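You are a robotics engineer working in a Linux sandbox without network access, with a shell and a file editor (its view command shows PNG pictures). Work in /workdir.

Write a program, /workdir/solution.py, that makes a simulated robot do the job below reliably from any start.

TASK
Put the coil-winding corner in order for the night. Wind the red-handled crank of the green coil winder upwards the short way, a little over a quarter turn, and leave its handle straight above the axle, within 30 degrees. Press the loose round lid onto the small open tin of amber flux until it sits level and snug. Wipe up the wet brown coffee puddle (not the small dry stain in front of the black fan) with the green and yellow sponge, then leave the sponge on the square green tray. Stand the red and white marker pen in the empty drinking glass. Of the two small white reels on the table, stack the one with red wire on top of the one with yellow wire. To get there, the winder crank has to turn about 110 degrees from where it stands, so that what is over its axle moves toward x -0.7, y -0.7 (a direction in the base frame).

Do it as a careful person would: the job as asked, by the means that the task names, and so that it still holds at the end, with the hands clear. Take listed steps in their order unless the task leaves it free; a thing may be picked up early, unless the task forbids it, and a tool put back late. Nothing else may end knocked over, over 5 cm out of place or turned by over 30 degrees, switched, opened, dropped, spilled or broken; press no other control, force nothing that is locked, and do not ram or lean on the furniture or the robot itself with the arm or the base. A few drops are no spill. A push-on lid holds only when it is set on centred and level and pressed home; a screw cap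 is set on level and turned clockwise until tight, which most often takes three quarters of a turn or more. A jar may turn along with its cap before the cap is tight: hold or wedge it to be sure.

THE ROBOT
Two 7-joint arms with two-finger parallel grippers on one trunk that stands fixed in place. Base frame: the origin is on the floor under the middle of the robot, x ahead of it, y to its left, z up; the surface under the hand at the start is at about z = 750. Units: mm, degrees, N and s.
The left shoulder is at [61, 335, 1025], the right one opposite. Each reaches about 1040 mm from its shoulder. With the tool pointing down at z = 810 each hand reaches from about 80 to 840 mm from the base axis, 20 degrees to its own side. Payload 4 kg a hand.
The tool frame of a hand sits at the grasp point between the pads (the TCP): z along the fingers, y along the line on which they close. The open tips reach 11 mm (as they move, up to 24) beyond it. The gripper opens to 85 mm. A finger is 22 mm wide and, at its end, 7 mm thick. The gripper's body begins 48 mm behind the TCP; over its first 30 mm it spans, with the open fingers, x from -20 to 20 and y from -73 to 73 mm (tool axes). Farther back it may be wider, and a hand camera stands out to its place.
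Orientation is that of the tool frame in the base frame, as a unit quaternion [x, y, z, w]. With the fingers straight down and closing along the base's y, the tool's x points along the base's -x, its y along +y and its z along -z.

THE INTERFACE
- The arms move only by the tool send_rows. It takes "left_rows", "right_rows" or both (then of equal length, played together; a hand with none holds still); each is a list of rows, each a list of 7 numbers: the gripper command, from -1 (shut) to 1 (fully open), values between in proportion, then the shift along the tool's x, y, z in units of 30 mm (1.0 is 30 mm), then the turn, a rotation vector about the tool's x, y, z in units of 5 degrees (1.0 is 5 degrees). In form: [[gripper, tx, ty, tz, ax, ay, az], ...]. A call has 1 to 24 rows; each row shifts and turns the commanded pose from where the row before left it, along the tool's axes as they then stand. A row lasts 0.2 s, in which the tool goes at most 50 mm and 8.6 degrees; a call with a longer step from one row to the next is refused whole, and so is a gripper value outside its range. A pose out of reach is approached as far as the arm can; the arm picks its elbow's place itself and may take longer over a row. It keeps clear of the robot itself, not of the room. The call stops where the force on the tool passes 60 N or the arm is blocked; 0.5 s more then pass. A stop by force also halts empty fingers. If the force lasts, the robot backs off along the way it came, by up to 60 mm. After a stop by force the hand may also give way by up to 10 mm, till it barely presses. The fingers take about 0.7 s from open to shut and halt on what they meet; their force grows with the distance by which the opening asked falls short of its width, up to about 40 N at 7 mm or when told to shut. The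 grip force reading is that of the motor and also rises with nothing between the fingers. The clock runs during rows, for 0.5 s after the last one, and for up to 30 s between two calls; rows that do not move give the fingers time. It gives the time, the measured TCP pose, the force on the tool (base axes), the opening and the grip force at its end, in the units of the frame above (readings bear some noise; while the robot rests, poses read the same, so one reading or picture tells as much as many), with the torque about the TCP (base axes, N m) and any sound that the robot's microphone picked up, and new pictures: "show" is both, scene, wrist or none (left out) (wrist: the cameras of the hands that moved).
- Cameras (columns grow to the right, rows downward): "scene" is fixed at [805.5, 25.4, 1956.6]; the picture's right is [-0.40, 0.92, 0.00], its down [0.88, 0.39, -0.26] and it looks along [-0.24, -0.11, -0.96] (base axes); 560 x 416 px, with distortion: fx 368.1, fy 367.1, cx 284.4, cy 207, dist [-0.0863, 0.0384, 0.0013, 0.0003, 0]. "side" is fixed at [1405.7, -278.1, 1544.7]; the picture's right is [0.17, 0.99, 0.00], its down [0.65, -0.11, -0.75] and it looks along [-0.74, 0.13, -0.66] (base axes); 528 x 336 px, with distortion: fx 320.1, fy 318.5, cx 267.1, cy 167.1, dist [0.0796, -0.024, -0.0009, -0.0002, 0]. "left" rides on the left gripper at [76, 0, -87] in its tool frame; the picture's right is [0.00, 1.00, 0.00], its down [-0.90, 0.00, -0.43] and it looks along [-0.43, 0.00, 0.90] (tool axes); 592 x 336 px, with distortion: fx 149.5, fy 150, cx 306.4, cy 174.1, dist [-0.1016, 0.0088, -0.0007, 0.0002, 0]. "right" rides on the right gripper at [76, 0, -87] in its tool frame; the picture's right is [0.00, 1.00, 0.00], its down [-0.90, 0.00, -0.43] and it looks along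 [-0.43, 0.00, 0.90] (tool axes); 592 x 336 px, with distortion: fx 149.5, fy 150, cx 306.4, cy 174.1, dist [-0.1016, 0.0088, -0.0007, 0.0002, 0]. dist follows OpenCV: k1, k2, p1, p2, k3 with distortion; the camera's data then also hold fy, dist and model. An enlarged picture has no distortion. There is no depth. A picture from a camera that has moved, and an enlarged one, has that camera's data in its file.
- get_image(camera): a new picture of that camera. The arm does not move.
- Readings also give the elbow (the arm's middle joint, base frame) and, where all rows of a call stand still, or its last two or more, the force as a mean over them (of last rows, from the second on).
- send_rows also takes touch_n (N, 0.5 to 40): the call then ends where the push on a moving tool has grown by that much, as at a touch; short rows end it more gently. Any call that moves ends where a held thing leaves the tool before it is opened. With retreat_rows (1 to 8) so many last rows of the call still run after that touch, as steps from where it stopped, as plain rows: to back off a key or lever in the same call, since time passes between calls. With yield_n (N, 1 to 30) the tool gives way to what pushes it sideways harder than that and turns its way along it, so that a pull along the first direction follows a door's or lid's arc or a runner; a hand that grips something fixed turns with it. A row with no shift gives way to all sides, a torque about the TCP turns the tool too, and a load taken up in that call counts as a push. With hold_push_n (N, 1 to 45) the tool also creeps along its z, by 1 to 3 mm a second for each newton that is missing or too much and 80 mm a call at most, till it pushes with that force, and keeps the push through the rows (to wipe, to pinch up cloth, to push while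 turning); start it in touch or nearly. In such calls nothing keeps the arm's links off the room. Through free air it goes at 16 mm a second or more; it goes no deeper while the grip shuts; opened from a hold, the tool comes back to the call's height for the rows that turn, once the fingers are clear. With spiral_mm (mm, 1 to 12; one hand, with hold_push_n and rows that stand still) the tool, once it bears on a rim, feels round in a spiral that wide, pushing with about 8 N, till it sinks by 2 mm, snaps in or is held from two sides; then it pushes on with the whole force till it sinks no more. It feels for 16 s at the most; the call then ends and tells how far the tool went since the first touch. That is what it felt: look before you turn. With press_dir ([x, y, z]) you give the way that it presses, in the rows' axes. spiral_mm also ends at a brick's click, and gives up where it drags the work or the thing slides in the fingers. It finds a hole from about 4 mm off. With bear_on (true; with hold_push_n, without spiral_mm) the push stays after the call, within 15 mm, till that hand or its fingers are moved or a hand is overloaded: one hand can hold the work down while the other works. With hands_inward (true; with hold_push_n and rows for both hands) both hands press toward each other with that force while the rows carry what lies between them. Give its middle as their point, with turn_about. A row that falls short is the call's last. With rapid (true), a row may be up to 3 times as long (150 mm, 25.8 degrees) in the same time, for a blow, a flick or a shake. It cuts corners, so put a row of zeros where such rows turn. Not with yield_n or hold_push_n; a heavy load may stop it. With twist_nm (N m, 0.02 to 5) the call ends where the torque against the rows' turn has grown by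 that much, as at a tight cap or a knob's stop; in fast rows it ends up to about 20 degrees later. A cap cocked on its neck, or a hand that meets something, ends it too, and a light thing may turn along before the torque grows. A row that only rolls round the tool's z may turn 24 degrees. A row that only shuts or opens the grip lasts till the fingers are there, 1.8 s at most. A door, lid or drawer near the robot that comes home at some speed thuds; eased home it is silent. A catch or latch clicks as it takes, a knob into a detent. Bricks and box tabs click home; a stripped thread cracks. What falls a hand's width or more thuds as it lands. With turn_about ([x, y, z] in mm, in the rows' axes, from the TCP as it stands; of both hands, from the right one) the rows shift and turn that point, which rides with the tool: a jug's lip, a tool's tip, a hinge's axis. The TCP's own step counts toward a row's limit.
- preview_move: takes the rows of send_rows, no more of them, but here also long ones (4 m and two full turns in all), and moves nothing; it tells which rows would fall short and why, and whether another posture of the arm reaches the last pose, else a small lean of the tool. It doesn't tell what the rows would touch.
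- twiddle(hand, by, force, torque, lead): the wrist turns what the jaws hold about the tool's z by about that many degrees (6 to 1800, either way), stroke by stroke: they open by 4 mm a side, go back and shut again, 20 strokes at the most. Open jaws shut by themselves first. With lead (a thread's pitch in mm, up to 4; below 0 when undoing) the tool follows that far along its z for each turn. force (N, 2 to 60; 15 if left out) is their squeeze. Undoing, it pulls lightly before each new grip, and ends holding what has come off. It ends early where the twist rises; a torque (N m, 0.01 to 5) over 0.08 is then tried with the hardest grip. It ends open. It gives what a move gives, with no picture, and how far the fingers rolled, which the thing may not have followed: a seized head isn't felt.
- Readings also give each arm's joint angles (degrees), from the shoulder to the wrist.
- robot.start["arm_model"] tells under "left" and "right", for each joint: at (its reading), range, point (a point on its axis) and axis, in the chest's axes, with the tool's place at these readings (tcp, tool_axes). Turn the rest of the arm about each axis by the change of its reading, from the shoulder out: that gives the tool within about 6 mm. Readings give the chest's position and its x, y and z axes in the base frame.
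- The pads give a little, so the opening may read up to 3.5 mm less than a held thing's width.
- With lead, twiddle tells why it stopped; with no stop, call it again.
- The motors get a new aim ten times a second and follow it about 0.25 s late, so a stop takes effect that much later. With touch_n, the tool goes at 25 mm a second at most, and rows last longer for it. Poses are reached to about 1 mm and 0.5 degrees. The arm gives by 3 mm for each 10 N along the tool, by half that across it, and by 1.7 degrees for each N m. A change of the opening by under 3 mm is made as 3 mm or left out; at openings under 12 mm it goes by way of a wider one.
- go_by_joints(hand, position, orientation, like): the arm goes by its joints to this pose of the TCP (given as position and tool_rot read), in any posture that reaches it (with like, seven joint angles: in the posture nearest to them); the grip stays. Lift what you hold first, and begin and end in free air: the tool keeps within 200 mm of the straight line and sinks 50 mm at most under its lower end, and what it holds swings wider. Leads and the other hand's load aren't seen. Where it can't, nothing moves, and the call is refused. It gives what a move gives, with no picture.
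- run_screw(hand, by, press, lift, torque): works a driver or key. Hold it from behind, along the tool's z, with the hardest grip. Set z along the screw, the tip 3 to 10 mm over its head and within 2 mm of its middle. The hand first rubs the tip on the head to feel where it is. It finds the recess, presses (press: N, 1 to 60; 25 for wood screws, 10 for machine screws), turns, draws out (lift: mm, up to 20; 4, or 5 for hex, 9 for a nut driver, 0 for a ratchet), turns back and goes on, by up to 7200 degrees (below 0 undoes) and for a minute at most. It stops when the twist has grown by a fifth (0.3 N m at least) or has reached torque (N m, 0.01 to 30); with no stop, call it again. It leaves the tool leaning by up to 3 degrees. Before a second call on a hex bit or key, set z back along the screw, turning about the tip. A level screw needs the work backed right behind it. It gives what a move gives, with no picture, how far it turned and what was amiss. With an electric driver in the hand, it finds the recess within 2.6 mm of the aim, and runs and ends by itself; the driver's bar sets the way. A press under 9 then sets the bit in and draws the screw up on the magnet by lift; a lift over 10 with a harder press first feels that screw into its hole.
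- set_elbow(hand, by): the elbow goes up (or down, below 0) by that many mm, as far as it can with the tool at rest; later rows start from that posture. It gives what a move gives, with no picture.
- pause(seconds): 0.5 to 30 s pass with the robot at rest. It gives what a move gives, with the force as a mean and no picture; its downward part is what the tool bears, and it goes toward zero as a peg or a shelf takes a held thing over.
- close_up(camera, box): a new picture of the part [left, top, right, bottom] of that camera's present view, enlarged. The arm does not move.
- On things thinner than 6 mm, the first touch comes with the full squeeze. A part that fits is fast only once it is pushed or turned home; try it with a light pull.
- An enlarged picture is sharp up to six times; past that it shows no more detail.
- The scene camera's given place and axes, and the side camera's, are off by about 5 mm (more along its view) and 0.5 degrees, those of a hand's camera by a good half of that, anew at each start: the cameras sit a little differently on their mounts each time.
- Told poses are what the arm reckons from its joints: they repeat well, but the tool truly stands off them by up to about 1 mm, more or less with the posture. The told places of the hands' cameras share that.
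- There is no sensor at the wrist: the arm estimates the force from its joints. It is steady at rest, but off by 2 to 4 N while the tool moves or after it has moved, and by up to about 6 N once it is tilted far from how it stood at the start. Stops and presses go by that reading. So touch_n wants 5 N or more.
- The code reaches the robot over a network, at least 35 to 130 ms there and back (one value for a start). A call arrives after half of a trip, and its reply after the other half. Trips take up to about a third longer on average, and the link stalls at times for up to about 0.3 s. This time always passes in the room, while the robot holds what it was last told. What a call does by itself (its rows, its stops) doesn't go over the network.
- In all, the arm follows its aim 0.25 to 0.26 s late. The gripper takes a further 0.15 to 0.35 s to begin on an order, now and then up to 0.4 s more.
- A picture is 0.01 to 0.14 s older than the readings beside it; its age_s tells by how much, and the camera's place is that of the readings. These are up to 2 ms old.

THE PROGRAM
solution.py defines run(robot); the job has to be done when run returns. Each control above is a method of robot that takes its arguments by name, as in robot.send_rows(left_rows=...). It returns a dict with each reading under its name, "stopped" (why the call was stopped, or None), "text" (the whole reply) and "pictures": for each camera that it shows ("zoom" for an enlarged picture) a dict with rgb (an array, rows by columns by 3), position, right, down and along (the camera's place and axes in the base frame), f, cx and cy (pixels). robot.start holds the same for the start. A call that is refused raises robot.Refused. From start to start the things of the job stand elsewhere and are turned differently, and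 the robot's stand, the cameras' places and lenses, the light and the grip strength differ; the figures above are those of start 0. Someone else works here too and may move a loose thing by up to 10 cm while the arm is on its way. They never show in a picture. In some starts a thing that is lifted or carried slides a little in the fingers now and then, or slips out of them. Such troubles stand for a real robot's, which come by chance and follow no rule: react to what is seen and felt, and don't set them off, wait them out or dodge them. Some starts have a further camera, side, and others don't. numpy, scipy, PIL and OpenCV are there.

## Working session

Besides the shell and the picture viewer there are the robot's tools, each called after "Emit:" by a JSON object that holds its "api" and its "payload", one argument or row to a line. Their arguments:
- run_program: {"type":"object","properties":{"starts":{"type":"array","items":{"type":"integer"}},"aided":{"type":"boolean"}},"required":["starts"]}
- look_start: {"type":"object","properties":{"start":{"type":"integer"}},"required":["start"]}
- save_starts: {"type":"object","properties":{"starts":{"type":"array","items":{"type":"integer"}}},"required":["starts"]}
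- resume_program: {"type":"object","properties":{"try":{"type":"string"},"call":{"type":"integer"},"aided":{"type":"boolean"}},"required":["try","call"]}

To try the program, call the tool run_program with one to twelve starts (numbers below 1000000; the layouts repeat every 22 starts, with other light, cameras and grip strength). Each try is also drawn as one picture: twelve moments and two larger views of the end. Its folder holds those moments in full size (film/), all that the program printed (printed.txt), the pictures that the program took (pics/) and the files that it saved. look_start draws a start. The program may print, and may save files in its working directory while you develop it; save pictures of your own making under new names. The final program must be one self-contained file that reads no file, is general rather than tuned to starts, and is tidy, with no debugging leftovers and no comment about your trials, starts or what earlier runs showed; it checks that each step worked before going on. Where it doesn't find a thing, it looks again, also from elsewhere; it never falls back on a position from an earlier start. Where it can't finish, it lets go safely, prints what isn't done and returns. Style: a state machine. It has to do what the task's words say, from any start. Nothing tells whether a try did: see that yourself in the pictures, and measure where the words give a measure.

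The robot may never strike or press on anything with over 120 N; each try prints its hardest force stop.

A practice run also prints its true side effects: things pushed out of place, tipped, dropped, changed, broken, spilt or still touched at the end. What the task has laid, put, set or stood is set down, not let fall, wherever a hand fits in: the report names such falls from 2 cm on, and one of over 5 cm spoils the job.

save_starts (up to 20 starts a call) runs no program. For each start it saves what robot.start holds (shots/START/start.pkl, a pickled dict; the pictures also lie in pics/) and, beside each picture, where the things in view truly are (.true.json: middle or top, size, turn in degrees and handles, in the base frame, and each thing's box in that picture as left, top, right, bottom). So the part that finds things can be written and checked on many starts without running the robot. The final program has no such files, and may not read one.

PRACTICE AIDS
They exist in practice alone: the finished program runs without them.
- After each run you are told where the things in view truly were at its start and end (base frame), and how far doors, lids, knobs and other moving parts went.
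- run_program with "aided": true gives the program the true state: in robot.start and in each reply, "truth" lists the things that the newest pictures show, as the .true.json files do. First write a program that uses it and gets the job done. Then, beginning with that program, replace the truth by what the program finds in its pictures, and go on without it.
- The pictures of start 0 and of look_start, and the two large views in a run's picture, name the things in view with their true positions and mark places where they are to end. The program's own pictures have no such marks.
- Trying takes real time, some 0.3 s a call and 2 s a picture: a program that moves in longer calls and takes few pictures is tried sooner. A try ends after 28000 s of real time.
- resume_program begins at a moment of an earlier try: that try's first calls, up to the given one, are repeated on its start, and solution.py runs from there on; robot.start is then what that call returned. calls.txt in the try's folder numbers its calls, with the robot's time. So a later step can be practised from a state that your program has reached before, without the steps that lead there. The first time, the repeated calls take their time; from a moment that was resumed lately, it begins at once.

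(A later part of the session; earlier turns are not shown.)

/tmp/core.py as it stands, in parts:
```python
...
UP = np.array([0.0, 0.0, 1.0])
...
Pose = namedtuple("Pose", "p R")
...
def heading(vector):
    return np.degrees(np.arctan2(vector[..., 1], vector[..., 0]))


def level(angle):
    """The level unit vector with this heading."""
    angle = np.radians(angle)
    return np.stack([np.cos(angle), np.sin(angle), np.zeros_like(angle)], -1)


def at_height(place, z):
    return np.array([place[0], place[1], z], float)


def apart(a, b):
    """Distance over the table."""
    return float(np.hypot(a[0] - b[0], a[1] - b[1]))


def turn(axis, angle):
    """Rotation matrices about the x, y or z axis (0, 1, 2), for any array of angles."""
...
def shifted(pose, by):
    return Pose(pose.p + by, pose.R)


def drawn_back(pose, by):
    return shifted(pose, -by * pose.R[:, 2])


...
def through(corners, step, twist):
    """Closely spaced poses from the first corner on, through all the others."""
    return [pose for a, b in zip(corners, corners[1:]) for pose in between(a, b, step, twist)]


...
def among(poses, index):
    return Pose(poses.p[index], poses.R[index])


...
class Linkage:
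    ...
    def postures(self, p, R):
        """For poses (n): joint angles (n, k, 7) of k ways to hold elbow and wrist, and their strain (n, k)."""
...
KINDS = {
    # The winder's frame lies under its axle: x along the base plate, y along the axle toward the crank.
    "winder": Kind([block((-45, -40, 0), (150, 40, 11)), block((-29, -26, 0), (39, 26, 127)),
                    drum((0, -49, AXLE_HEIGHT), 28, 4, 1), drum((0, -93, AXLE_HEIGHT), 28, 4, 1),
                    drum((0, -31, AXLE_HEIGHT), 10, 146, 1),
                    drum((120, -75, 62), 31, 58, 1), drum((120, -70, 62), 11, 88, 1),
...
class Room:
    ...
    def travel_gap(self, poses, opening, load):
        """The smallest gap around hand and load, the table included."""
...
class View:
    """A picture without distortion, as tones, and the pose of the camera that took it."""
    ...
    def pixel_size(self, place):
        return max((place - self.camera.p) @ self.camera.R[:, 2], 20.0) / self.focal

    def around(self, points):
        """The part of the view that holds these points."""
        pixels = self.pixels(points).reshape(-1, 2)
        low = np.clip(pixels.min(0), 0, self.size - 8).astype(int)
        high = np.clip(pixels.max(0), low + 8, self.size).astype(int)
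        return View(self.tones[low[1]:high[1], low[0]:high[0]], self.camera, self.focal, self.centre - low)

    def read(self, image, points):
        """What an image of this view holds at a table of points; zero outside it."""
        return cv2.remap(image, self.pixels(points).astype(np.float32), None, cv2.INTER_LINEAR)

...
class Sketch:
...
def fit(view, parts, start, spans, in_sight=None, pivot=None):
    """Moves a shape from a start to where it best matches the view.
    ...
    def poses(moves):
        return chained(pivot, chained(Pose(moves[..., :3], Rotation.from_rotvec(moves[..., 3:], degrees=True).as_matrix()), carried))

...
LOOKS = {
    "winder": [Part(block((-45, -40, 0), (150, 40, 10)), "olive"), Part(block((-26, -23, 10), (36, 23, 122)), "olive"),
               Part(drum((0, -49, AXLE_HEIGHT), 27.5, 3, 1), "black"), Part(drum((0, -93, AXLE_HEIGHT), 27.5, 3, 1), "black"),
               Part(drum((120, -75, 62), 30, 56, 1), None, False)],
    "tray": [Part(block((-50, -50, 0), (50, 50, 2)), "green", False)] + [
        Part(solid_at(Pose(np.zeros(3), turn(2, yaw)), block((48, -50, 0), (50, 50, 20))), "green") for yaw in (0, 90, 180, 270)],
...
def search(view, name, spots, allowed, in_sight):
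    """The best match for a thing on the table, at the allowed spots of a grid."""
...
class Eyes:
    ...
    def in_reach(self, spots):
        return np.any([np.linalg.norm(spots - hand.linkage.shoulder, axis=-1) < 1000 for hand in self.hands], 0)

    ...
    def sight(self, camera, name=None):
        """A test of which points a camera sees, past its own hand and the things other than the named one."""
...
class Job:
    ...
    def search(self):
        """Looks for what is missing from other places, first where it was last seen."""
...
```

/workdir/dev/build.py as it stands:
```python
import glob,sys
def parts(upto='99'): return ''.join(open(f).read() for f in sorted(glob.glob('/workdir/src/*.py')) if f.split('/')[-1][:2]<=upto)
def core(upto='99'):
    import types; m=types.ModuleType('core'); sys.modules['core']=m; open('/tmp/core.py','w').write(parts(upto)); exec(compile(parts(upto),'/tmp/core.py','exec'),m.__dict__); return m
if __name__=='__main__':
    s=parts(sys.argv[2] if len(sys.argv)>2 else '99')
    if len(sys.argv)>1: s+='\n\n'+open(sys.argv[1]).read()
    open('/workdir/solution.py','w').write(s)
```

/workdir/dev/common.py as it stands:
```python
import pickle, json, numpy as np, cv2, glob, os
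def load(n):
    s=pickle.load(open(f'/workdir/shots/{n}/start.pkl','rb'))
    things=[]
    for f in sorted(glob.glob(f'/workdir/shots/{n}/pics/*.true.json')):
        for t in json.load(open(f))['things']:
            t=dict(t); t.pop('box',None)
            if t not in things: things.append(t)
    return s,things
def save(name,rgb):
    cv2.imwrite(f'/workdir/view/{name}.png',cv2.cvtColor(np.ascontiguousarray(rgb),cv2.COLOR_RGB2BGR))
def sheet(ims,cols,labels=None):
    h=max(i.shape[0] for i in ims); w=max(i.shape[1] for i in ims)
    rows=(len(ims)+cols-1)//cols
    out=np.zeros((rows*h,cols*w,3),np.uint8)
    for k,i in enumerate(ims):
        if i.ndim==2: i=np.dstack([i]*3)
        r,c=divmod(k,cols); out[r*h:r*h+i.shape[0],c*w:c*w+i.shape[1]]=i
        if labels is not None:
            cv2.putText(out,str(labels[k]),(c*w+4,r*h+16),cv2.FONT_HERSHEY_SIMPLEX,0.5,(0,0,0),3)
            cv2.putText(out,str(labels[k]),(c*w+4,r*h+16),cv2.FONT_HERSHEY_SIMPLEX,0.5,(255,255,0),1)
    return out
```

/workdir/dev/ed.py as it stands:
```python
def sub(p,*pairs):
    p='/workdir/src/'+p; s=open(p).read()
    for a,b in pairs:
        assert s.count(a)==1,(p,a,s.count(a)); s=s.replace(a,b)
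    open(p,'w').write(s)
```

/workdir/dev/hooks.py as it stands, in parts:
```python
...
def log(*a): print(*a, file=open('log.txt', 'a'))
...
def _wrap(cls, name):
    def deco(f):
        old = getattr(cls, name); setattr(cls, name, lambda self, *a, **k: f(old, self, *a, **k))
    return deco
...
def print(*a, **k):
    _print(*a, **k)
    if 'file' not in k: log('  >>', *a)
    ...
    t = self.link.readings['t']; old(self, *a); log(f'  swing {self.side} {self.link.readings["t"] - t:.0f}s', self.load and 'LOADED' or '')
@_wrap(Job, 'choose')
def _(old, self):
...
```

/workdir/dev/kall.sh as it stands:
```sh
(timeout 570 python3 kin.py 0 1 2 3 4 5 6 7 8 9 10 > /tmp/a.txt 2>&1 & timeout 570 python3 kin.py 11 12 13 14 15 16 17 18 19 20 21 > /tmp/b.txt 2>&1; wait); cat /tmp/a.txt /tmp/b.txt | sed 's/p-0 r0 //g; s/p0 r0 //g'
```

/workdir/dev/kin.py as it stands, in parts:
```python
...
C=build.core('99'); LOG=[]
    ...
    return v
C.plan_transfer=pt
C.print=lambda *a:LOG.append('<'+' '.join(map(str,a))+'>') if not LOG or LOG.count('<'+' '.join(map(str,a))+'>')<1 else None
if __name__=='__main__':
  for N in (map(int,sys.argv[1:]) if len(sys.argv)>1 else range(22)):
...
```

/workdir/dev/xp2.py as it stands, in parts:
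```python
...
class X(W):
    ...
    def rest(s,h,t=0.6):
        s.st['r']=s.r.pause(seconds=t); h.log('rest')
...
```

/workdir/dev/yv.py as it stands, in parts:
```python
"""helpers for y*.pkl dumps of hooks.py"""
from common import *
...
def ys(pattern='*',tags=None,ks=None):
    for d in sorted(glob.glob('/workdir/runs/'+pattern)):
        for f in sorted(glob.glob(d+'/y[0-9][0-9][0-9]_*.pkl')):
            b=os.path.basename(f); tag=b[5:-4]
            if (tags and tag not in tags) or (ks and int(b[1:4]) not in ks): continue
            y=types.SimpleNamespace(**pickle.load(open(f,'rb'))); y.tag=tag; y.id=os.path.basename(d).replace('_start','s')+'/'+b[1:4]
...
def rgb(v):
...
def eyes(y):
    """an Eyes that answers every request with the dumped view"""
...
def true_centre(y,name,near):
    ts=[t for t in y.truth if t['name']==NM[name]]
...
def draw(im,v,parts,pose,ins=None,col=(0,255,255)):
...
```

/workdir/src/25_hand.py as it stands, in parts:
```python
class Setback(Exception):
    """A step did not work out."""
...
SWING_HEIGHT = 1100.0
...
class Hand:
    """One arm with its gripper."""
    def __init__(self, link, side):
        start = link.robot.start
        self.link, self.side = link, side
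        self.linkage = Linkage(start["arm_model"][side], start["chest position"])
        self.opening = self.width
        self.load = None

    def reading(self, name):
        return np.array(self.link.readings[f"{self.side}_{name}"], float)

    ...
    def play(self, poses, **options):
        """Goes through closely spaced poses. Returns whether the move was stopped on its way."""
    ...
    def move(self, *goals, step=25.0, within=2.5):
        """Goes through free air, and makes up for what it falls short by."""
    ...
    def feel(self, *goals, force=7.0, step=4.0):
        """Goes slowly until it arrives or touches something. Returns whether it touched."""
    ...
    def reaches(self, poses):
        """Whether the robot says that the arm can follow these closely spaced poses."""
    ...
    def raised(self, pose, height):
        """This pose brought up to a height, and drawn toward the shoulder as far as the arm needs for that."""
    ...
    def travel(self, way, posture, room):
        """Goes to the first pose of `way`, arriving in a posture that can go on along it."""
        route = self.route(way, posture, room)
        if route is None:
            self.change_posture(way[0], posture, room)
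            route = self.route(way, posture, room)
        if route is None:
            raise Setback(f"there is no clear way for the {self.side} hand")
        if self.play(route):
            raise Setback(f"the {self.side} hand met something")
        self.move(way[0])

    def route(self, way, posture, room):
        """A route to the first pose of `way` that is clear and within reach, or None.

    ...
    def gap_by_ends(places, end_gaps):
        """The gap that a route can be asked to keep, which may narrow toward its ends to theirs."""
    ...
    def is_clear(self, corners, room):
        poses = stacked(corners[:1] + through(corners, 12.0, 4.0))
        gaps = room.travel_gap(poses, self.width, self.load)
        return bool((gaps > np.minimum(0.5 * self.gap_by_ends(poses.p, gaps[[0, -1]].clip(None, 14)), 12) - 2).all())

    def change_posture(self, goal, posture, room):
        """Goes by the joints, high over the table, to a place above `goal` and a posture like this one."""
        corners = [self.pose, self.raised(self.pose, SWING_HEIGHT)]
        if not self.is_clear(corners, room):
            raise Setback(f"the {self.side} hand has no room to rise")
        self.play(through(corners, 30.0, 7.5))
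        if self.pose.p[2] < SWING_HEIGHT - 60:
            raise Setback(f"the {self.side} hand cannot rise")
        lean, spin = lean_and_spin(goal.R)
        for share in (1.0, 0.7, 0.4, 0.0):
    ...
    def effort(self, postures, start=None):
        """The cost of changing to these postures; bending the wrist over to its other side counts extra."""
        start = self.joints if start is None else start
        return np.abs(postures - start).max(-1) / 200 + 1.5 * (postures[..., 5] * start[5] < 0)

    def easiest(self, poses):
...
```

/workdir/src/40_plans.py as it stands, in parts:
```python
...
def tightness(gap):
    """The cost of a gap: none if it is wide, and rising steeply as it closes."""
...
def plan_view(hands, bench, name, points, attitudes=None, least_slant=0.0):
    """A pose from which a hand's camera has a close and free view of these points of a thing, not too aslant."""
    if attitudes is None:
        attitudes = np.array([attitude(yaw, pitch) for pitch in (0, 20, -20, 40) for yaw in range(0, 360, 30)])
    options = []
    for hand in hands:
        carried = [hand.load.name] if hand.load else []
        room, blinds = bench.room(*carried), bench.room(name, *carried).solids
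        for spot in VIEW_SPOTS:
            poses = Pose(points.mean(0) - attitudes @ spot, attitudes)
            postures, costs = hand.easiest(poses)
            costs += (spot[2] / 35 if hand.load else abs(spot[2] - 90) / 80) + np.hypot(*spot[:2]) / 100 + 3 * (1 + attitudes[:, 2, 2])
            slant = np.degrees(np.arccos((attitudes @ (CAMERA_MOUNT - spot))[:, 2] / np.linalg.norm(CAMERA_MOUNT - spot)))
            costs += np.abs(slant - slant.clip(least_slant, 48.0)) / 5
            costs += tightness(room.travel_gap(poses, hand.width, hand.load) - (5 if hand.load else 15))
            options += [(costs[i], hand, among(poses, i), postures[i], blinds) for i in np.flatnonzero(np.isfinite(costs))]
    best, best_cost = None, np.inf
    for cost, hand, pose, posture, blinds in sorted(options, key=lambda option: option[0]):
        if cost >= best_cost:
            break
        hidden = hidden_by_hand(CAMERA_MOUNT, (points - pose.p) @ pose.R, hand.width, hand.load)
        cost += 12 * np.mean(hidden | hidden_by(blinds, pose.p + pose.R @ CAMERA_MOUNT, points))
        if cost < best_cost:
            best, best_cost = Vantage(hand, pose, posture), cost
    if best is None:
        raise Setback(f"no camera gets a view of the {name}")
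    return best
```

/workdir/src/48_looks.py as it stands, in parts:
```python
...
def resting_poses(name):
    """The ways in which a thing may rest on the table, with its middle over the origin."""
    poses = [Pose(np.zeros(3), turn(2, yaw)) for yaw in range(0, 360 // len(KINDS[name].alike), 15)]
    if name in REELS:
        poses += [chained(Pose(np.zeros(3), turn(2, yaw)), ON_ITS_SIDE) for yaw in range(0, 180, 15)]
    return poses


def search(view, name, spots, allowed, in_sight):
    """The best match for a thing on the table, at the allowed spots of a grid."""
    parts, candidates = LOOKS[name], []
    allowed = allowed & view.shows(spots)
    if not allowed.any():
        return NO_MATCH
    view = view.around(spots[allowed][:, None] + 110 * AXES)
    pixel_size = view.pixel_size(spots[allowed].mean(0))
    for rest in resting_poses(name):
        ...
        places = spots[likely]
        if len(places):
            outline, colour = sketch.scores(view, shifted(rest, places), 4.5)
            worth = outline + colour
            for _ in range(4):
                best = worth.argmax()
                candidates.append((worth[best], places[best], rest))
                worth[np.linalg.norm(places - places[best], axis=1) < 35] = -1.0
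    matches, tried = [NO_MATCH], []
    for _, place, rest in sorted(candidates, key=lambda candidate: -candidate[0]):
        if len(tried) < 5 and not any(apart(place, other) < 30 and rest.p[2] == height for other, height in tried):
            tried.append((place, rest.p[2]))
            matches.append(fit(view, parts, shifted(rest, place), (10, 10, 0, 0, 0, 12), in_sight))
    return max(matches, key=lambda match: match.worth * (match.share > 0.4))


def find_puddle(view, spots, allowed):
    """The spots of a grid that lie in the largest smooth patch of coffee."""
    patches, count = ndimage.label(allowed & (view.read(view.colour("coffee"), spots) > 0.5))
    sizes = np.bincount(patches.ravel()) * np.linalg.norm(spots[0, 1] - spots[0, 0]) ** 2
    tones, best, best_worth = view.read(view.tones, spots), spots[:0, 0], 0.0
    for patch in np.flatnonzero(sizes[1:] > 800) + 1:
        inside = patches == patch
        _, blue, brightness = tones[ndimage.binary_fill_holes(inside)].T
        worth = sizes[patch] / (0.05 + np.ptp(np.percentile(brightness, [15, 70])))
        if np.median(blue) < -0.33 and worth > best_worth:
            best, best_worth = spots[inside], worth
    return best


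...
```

```bash
cd /workdir/dev; python3 - <<'E'
from ed import sub
sub('25_hand.py',
('''        self.load = None

    def reading''','''        self.load = None
        self.dead_ends = []

    def reading'''),
('''        route = self.route(way, posture, room)
        if route is None:
            self.change_posture(way[0], posture, room)
            route = self.route(way, posture, room)
        if route is None:
            raise Setback(f"there is no clear way for the {self.side} hand")
        if self.play(route):
            raise Setback(f"the {self.side} hand met something")
        self.move(way[0])
''','''        route = self.route(way, posture, room)
        if route is None:
            self.rise(room)
            route = self.route(way, posture, room)
        if route is None:
            self.change_posture(way[0], posture)
            route = self.route(way, posture, room)
        if route is None or self.play(route):
            self.dead_ends.append(posture)
            raise Setback(f"there is no clear way for the {self.side} hand")
        self.move(way[0])
'''),
('''        return bool((gaps > np.minimum(0.5 * self.gap_by_ends(poses.p, gaps[[0, -1]].clip(None, 14)), 12) - 2).all())

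    def change_posture(self, goal, posture, room):
        """Goes by the joints, high over the table, to a place above `goal` and a posture like this one."""
        corners = [self.pose, self.raised(self.pose, SWING_HEIGHT)]
        if not self.is_clear(corners, room):
            raise Setback(f"the {self.side} hand has no room to rise")
        self.play(through(corners, 30.0, 7.5))
        if self.pose.p[2] < SWING_HEIGHT - 60:
            raise Setback(f"the {self.side} hand cannot rise")
        lean''','''        least = self.gap_by_ends(poses.p, gaps[[0, -1]].clip(None, 14))
        return bool((gaps > np.minimum(least, np.minimum(least / 2, 12)) - 2).all())

    def rise(self, room):
        """Goes high over the table, first a little aside if need be; where no way seems clear, it feels its way up."""
        here = self.pose
        for aside in [here, drawn_back(here, 70)] + [shifted(here, 70 * level(angle)) for angle in range(0, 360, 45)]:
            corners = [here, aside, self.raised(aside, SWING_HEIGHT)]
            if self.is_clear(corners, room) and (aside is here or self.reaches(through(corners[:2], 30.0, 7.5))):
                self.play(through(corners, 30.0, 7.5))
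                break
        else:
            self.feel(self.raised(here, SWING_HEIGHT))
        if self.pose.p[2] < SWING_HEIGHT - 60:
            raise Setback(f"the {self.side} hand cannot rise")

    def change_posture(self, goal, posture):
        """Goes by the joints, high over the table, to a place above `goal` and a posture like this one."""
        lean'''),
('''        """The cost of changing to these postures; bending the wrist over to its other side counts extra."""
        start = self.joints if start is None else start
        return np.abs(postures - start).max(-1) / 200 + 1.5 * (postures[..., 5] * start[5] < 0)
''','''        """The cost of changing to these postures. Bending the wrist over counts extra, as does one that has failed."""
        start = self.joints if start is None else start
        failures = sum(np.abs(postures - failed).max(-1) < 20 for failed in self.dead_ends)
        return np.abs(postures - start).max(-1) / 200 + 1.5 * (postures[..., 5] * start[5] < 0) + 5 * failures
'''))
sub('40_plans.py',
('''            costs += tightness(room.travel_gap(poses, hand.width, hand.load) - (5 if hand.load else 15))
            options += [(costs[i], hand, among(poses, i), postures[i], blinds) for i in np.flatnonzero(np.isfinite(costs))]
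    best, best_cost = None, np.inf
    for cost, hand, pose, posture, blinds in sorted(options, key=lambda option: option[0]):
        if cost >= best_cost:
            break
''','''            options += [(costs[i], hand, among(poses, i), postures[i], room, blinds) for i in np.flatnonzero(np.isfinite(costs))]
    best, best_cost = None, np.inf
    for cost, hand, pose, posture, room, blinds in sorted(options, key=lambda option: option[0]):
        if cost >= best_cost:
            break
        way_down = shifted(pose, np.arange(0.0, 150.0, 15.0)[:, None] * UP)
        cost += tightness(room.travel_gap(way_down, hand.width, hand.load).min() - (5 if hand.load else 15))
'''))
s=open('hooks.py').read()
s=s.replace("@_wrap(Job, 'choose')","""@_wrap(Hand, 'rise')
def _(old, self, *a):
    log(f'  swing-rise {self.side}', self.load and 'LOADED' or ''); old(self, *a)
@_wrap(Job, 'choose')""")
open('hooks.py','w').write(s)
s=open('kin.py').read()
s=s.replace("C.plan_transfer=pt","C.plan_transfer=pt\n_rise=C.Hand.rise\nC.Hand.rise=lambda s,r:(LOG.append('RISE'+('+load' if s.load else '')),_rise(s,r))")
open('kin.py','w').write(s)
E
bash kall.sh 2>&1 | sed 's/lid:. c[01] g[0-9]* | //; s/spo:. c[01] g[0-9]* | //' | cut -c1-220
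```

```text
0 t182 cpu43 pen:r p-15 r0 c1 g27 | red:r p10 r0 c0 g48 [57, 62, 191, 88]
1 t192 cpu20 pen:r p-15 r0 c0 g30 | red:l p20 r0 c0 g19 [57, 63, 192, 192]
2 t186 cpu26 pen:r p-15 r14 c0 g32 | red:l c0 g49 [57, 64, 191, 61]
3 t188 cpu51 pen:r p-30 r0 c0 g33 | red:r p-40 r0 c0 g48 [57, 63, 193, 90]
4 t170 cpu47 pen:r c1 g16 | red:r c0 g49 [57, 53, 194, 61]
5 t183 cpu34 lid:r p8 r0 c1 g41 | spo:r p12 r0 c0 g35 | pen:r p-15 r0 c0 g38 | red:r p10 r0 c0 g19 [65, 55, 192, 72]
6 t183 cpu34 pen:r p-30 r0 c0 g33 | red:l p10 r0 c0 g45 [57, 53, 193, 72]
7 t185 cpu45 pen:r p-15 r0 c0 g38 | red:l p-10 r0 c0 g48 [57, 53, 192, 67]
8 t181 cpu20 pen:r p-15 r0 c0 g20 | red:l p-70 r0 c6 g9 [57, 53, 193, 58]
9 t182 cpu36 RISE | SWING | pen:r p-15 r14 c0 g32 | red:l c0 g18 [64, 54, 193, 67]
10 t174 cpu52 pen:r p-15 r0 c0 g38 | red:r c0 g48 [57, 53, 193, 68]
11 t171 cpu46 pen:r p15 r0 c0 g28 | red:l p10 r0 c0 g26 [57, 65, 192, 72]
12 t195 cpu18 pen:r p15 r0 c0 g38 | red:r p-70 r0 c5 g8 F [57, 57, 193, 67]
13 t178 cpu29 RISE | SWING | pen:r p-15 r0 c0 g38 | red:l p10 r0 c0 g34 [57, 62, 190, 88]
14 t196 cpu23 spo:r p12 r0 c2 g7 | pen:r p-15 r0 c0 g38 | red:l p-10 r0 c1 g17 [57, 59, 193, 189]
15 t207 cpu20 lid:r p8 r0 c1 g30 | spo:r p24 r0 c0 g37 | pen:r p15 r0 c0 g28 | red:l p-10 r0 c1 g48 [65, 74, 192, 190]
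16 t201 cpu11 pen:r p-15 r0 c0 g33 | red:l p-70 r0 c17 g6 [57, 53, 194, 186]
17 t181 cpu36 pen:r p15 r7 c1 g16 | red:r p-40 r0 c0 g38 [57, 53, 191, 100]
18 t190 cpu14 pen:r p-15 r0 c0 g30 | red:l p-10 r0 c9 g6 [57, 57, 192, 158]
19 t183 cpu33 pen:r p-15 r0 c0 g38 | red:l p10 r0 c0 g48 [57, 53, 191, 72]
20 t189 cpu29 spo:l p-12 r0 c1 g12 | pen:r p15 r0 c0 g38 | red:r p20 r0 c0 g31 [57, 50, 194, 140]
21 t193 cpu33 pen:r p-15 r0 c0 g30 | red:r p-50 r0 c2 g9 [57, 63, 193, 156]
```

```bash
cd /workdir/dev; N="winder,tray,sponge,tin,lid,pen,glass,red reel"; (timeout 560 python3 t8.py "$N" 0 > /tmp/a.txt 2>&1 & timeout 560 python3 t8.py "$N" 1 > /tmp/b.txt 2>&1; wait); cat /tmp/a.txt /tmp/b.txt | cut -c1-170; python3 build.py hooks.py
```

```text
winder 14 max err 28 median true 0.61
   T ['start0 0.53(o0.42 c0.76 s1.00)', 'start12 0.56(o0.39 c0.90 s0.87)', 'start2 0.60(o0.45 c0.89 s0.97)']
   F ['start57 0.34(o0.20 c0.61) [186, 2]', 'start38 0.33(o0.19 c0.61) [187, -4]', 'start18 0.32(o0.17 c0.63) [194, -6]']
tray 14 max err 26 median true 0.65
   T ['start8 0.62(o0.44 c0.97 s1.00)', 'start12 0.62(o0.47 c0.92 s1.00)', 'start38 0.63(o0.47 c0.95 s1.00)']
   F ['start48 0.43(o0.32 c0.64) tray', 'start2 0.38(o0.31 c0.53) sponge', 'start57 0.38(o0.32 c0.48) tray']
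sponge 14 max err 26 median true 0.78
   T ['start64 0.70(o0.55 c1.00 s0.86)', 'start51 0.72(o0.59 c1.00 s1.00)', 'start51 0.73(o0.60 c1.00 s0.82)']
   F ['start48 0.80(o0.70 c1.00) sponge', 'start18 0.74(o0.61 c1.00) tray', 'start30 0.69(o0.54 c1.00) tray']
tin 14 max err 25 median true 0.70
   T ['start8 0.62(o0.43 c1.00 s1.00)', 'start57 0.63(o0.44 c1.00 s1.00)', 'start54 0.63(o0.45 c1.00 s1.00)']
   F ['start64 0.36(o0.15 c0.79) [-274, -152]', 'start18 0.33(o0.27 c0.45) [-266, -138]', 'start30 0.29(o0.37 c0.14) [-273, -172]']
lid 14 max err 26 median true 0.77
   T ['start38 0.69(o0.59 c0.88 s1.00)', 'start12 0.70(o0.60 c0.91 s1.00)', 'start54 0.70(o0.55 c1.00 s1.00)']
   F ['start30 0.51(o0.27 c1.00) [-787, -268]', 'start64 0.51(o0.27 c1.00) [-40, -1039]', 'start57 0.51(o0.30 c0.92) [-369, 467]']
pen 14 max err 26 median true 0.79
   T ['start15 0.72(o0.60 c0.96 s1.00)', 'start18 0.75(o0.65 c0.96 s1.00)', 'start30 0.77(o0.68 c0.93 s1.00)']
   F ['start57 0.64(o0.61 c0.70) [44, -710]', 'start38 0.57(o0.41 c0.89) [45, -747]', 'start64 0.52(o0.35 c0.87) [65, -757]']
glass 14 max err 24 median true 0.90
   T ['start2 0.79(o0.79 c0.79 s1.00)', 'start57 0.82(o0.82 c0.82 s1.00)', 'start8 0.86(o0.86 c0.86 s1.00)']
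   F ['start57 0.41(o0.41 c0.41) [197, 73]', 'start2 0.36(o0.36 c0.36) [-257, 79]', 'start54 0.35(o0.35 c0.35) [447, -250]']
red reel 14 max err 27 median true 0.80
   T ['start12 0.60(o0.69 c0.41 s0.91)', 'start8 0.77(o0.79 c0.72 s0.91)', 'start48 0.77(o0.76 c0.80 s1.00)']
   F ['start54 0.52(o0.53 c0.49) [35, 100]', 'start18 0.49(o0.65 c0.17) lid', 'start64 0.49(o0.44 c0.59) [217, -927]']
237.18219661712646
winder 13 max err 21 median true 0.64
   T ['start5 0.45(o0.34 c0.66 s0.89)', 'start17 0.55(o0.35 c0.93 s0.94)', 'start1 0.56(o0.39 c0.89 s0.97)']
   F ['start17 0.36(o0.17 c0.74) [118, 1]', 'start5 0.36(o0.20 c0.67) [136, -2]', 'start1 0.34(o0.19 c0.63) [140, -11]']
tray 13 max err 18 median true 0.66
   T ['start53 0.60(o0.43 c0.92 s1.00)', 'start34 0.62(o0.46 c0.95 s0.83)', 'start17 0.65(o0.52 c0.90 s1.00)']
   F ['start50 0.43(o0.30 c0.71) tray', 'start27 0.43(o0.37 c0.53) sponge', 'start21 0.42(o0.38 c0.50) sponge']
sponge 13 max err 18 median true 0.78
   T ['start34 0.74(o0.61 c1.00 s1.00)', 'start47 0.76(o0.64 c1.00 s1.00)', 'start14 0.76(o0.64 c1.00 s1.00)']
   F ['start21 0.75(o0.63 c1.00) tray', 'start55 0.70(o0.54 c1.00) tray', 'start34 0.69(o0.54 c1.00) tray']
tin 13 max err 20 median true 0.67
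   T ['start1 0.61(o0.41 c1.00 s1.00)', 'start14 0.61(o0.42 c1.00 s1.00)', 'start34 0.62(o0.42 c1.00 s1.00)']
   F ['start50 0.45(o0.44 c0.46) [-260, -177]', 'start55 0.30(o0.27 c0.36) [-265, -144]', 'start63 0.25(o0.35 c0.06) [136, -62]']
lid 13 max err 18 median true 0.73
   T ['start27 0.67(o0.53 c0.97 s1.00)', 'start53 0.68(o0.53 c0.98 s1.00)', 'start63 0.69(o0.55 c0.98 s1.00)']
   F ['start50 0.54(o0.32 c1.00) [-715, -516]', 'start34 0.51(o0.27 c0.99) [-97, -1119]', 'start47 0.51(o0.27 c0.99) [463, -218]']
pen 13 max err 19 median true 0.80
   T ['start63 0.76(o0.68 c0.92 s1.00)', 'start21 0.77(o0.68 c0.94 s1.00)', 'start27 0.78(o0.69 c0.95 s1.00)']
   F ['start55 0.65(o0.63 c0.70) [23, -726]', 'start17 0.61(o0.51 c0.80) pen', 'start47 0.58(o0.43 c0.88) [332, -26]']
glass 13 max err 20 median true 0.90
   T ['start1 0.80(o0.80 c0.80 s1.00)', 'start16 0.86(o0.86 c0.86 s1.00)', 'start53 0.88(o0.88 c0.88 s1.00)']
   F ['start50 0.41(o0.41 c0.41) [257, 596]', 'start14 0.38(o0.38 c0.38) [444, -243]', 'start34 0.37(o0.37 c0.37) [184, 58]']
red reel 13 max err 21 median true 0.81
   T ['start34 0.49(o0.68 c0.11 s0.62)', 'start17 0.75(o0.77 c0.73 s1.00)', 'start16 0.78(o0.84 c0.67 s0.67)']
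   F ['start34 0.63(o0.59 c0.72) glass', 'start47 0.49(o0.31 c0.84) [-517, -154]', 'start21 0.47(o0.27 c0.86) [-500, -137]']
217.66721034049988
```

```bash
cd /workdir/dev; cat > t20.py <<'E'
from yv import *
ims=[]
for y in ys('014_start1',ks=[7,31]):
    E=eyes(y); v=y.view; tc=true_centre(y,'pen',np.zeros(3))
    near=np.linalg.norm(E.spots-C.at_height(tc,750),axis=-1)<80
    m=C.search(v,'pen',E.spots,near,E.sight(E.cam,'pen')); print(y.id,tc,m.pose.p.round(),m.worth,m.outline,m.colour, v.pixel_size(tc))
    m2=C.search(v,'pen',E.spots,E.in_reach(E.spots),E.sight(E.cam,'pen')); print('  all',m2.pose.p.round(),m2.worth)
    w=v.around(tc+90*C.AXES); im=cv2.resize(rgb(w),None,fx=3,fy=3); e=cv2.resize((np.abs(w.edges)*255).astype(np.uint8),None,fx=3,fy=3,interpolation=0)
    W=C.View(np.zeros(im.shape),w.camera,w.focal*3,w.centre*3+1); draw(im,W,C.LOOKS['pen'],m.pose); ims+=[im,np.dstack([e]*3)]
save('z',sheet(ims[:2],2))
E
python3 t20.py
```

```text
014s1/007 [ 844. -389.  759.] [ 841. -388.  750.] 0.8111213368329325 0.7434529248107848 0.94645816 1.4428286223115407
  all [ 841. -388.  750.] 0.8111213368329325
014s1/031 [ 844. -389.  759.] [ 841. -388.  750.] 0.8152874146752542 0.7536152057130614 0.93863183 1.4428286223115407
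  all [ 841. -388.  750.] 0.8152874146752542
```

View /workdir/view/z.png

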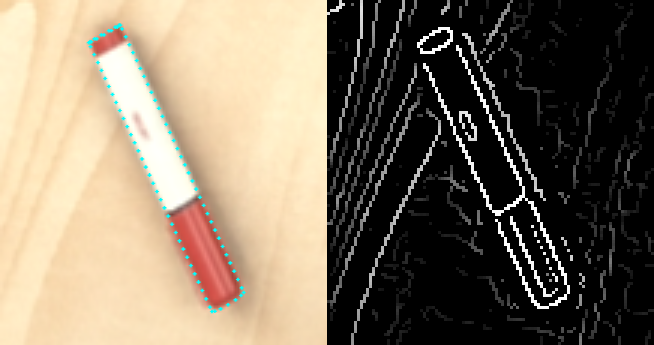

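```bash
cd /workdir/dev; cat > t21.py <<'E'
from yv import *
import re
src=open('/workdir/bak/src_0800/48_looks.py').read(); a=src.index('def search('); b=src.index('def find_puddle')
code=src[a:b].replace("            matches.append(fit(view, parts, shifted(rest, place), (10, 10, 0, 0, 0, 12), in_sight))","            matches.append(fit(view, parts, shifted(rest, place), (10, 10, 0, 0, 0, 12), in_sight)); print(round(_,2),place,heading(rest.R[:,0]).round(),'->',matches[-1].pose.p.round(),heading(matches[-1].pose.R[:,0]).round(),round(matches[-1].worth,2))")
code=code.replace("    matches, tried","    print([(round(w,2),p[:2].tolist(),round(heading(r.R[:,0]))) for w,p,r in sorted(candidates,key=lambda c:-c[0]) if apart(p,(841,-388))<60][:5])\n    matches, tried")
exec(code,C.__dict__)
for y in ys('014_start1',ks=[7]):
    E=eyes(y); v=y.view
    m2=C.search(v,'pen',E.spots,E.in_reach(E.spots),E.sight(E.cam,'pen')); print('  all',m2.pose.p.round(),m2.worth)
E
python3 t21.py
```

```text
[(np.float64(1.4), [840.0, -386.0], 0)]
1.56 [ 272. 1118.  750.] 45.0 -> [ 271. 1121.  750.] 44.0 0.55
1.49 [ 176. 1166.  750.] 105.0 -> [ 172. 1171.  750.] 112.0 0.56
1.49 [ 384. 1230.  750.] 45.0 -> [ 381. 1229.  750.] 45.0 0.5
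1.48 [ 328. 1174.  750.] 45.0 -> [ 325. 1173.  750.] 44.0 0.5
1.47 [ 296. 1150.  750.] 45.0 -> [ 298. 1147.  750.] 44.0 0.52
  all [ 172. 1171.  750.] 0.5579251919552826
```

```bash
cd /workdir/dev; python3 - <<'E'
from ed import sub
sub('48_looks.py',
('''    poses = [Pose(np.zeros(3), turn(2, yaw)) for yaw in range(0, 360 // len(KINDS[name].alike), 15)]''',
'''    step = 9 if name in ("winder", "pen") else 15
    poses = [Pose(np.zeros(3), turn(2, yaw)) for yaw in range(0, 360 // len(KINDS[name].alike), step)]'''),
('len(tried) < 5','len(tried) < 7'))
E
python3 build.py hooks.py
```

```text
(no output)
```

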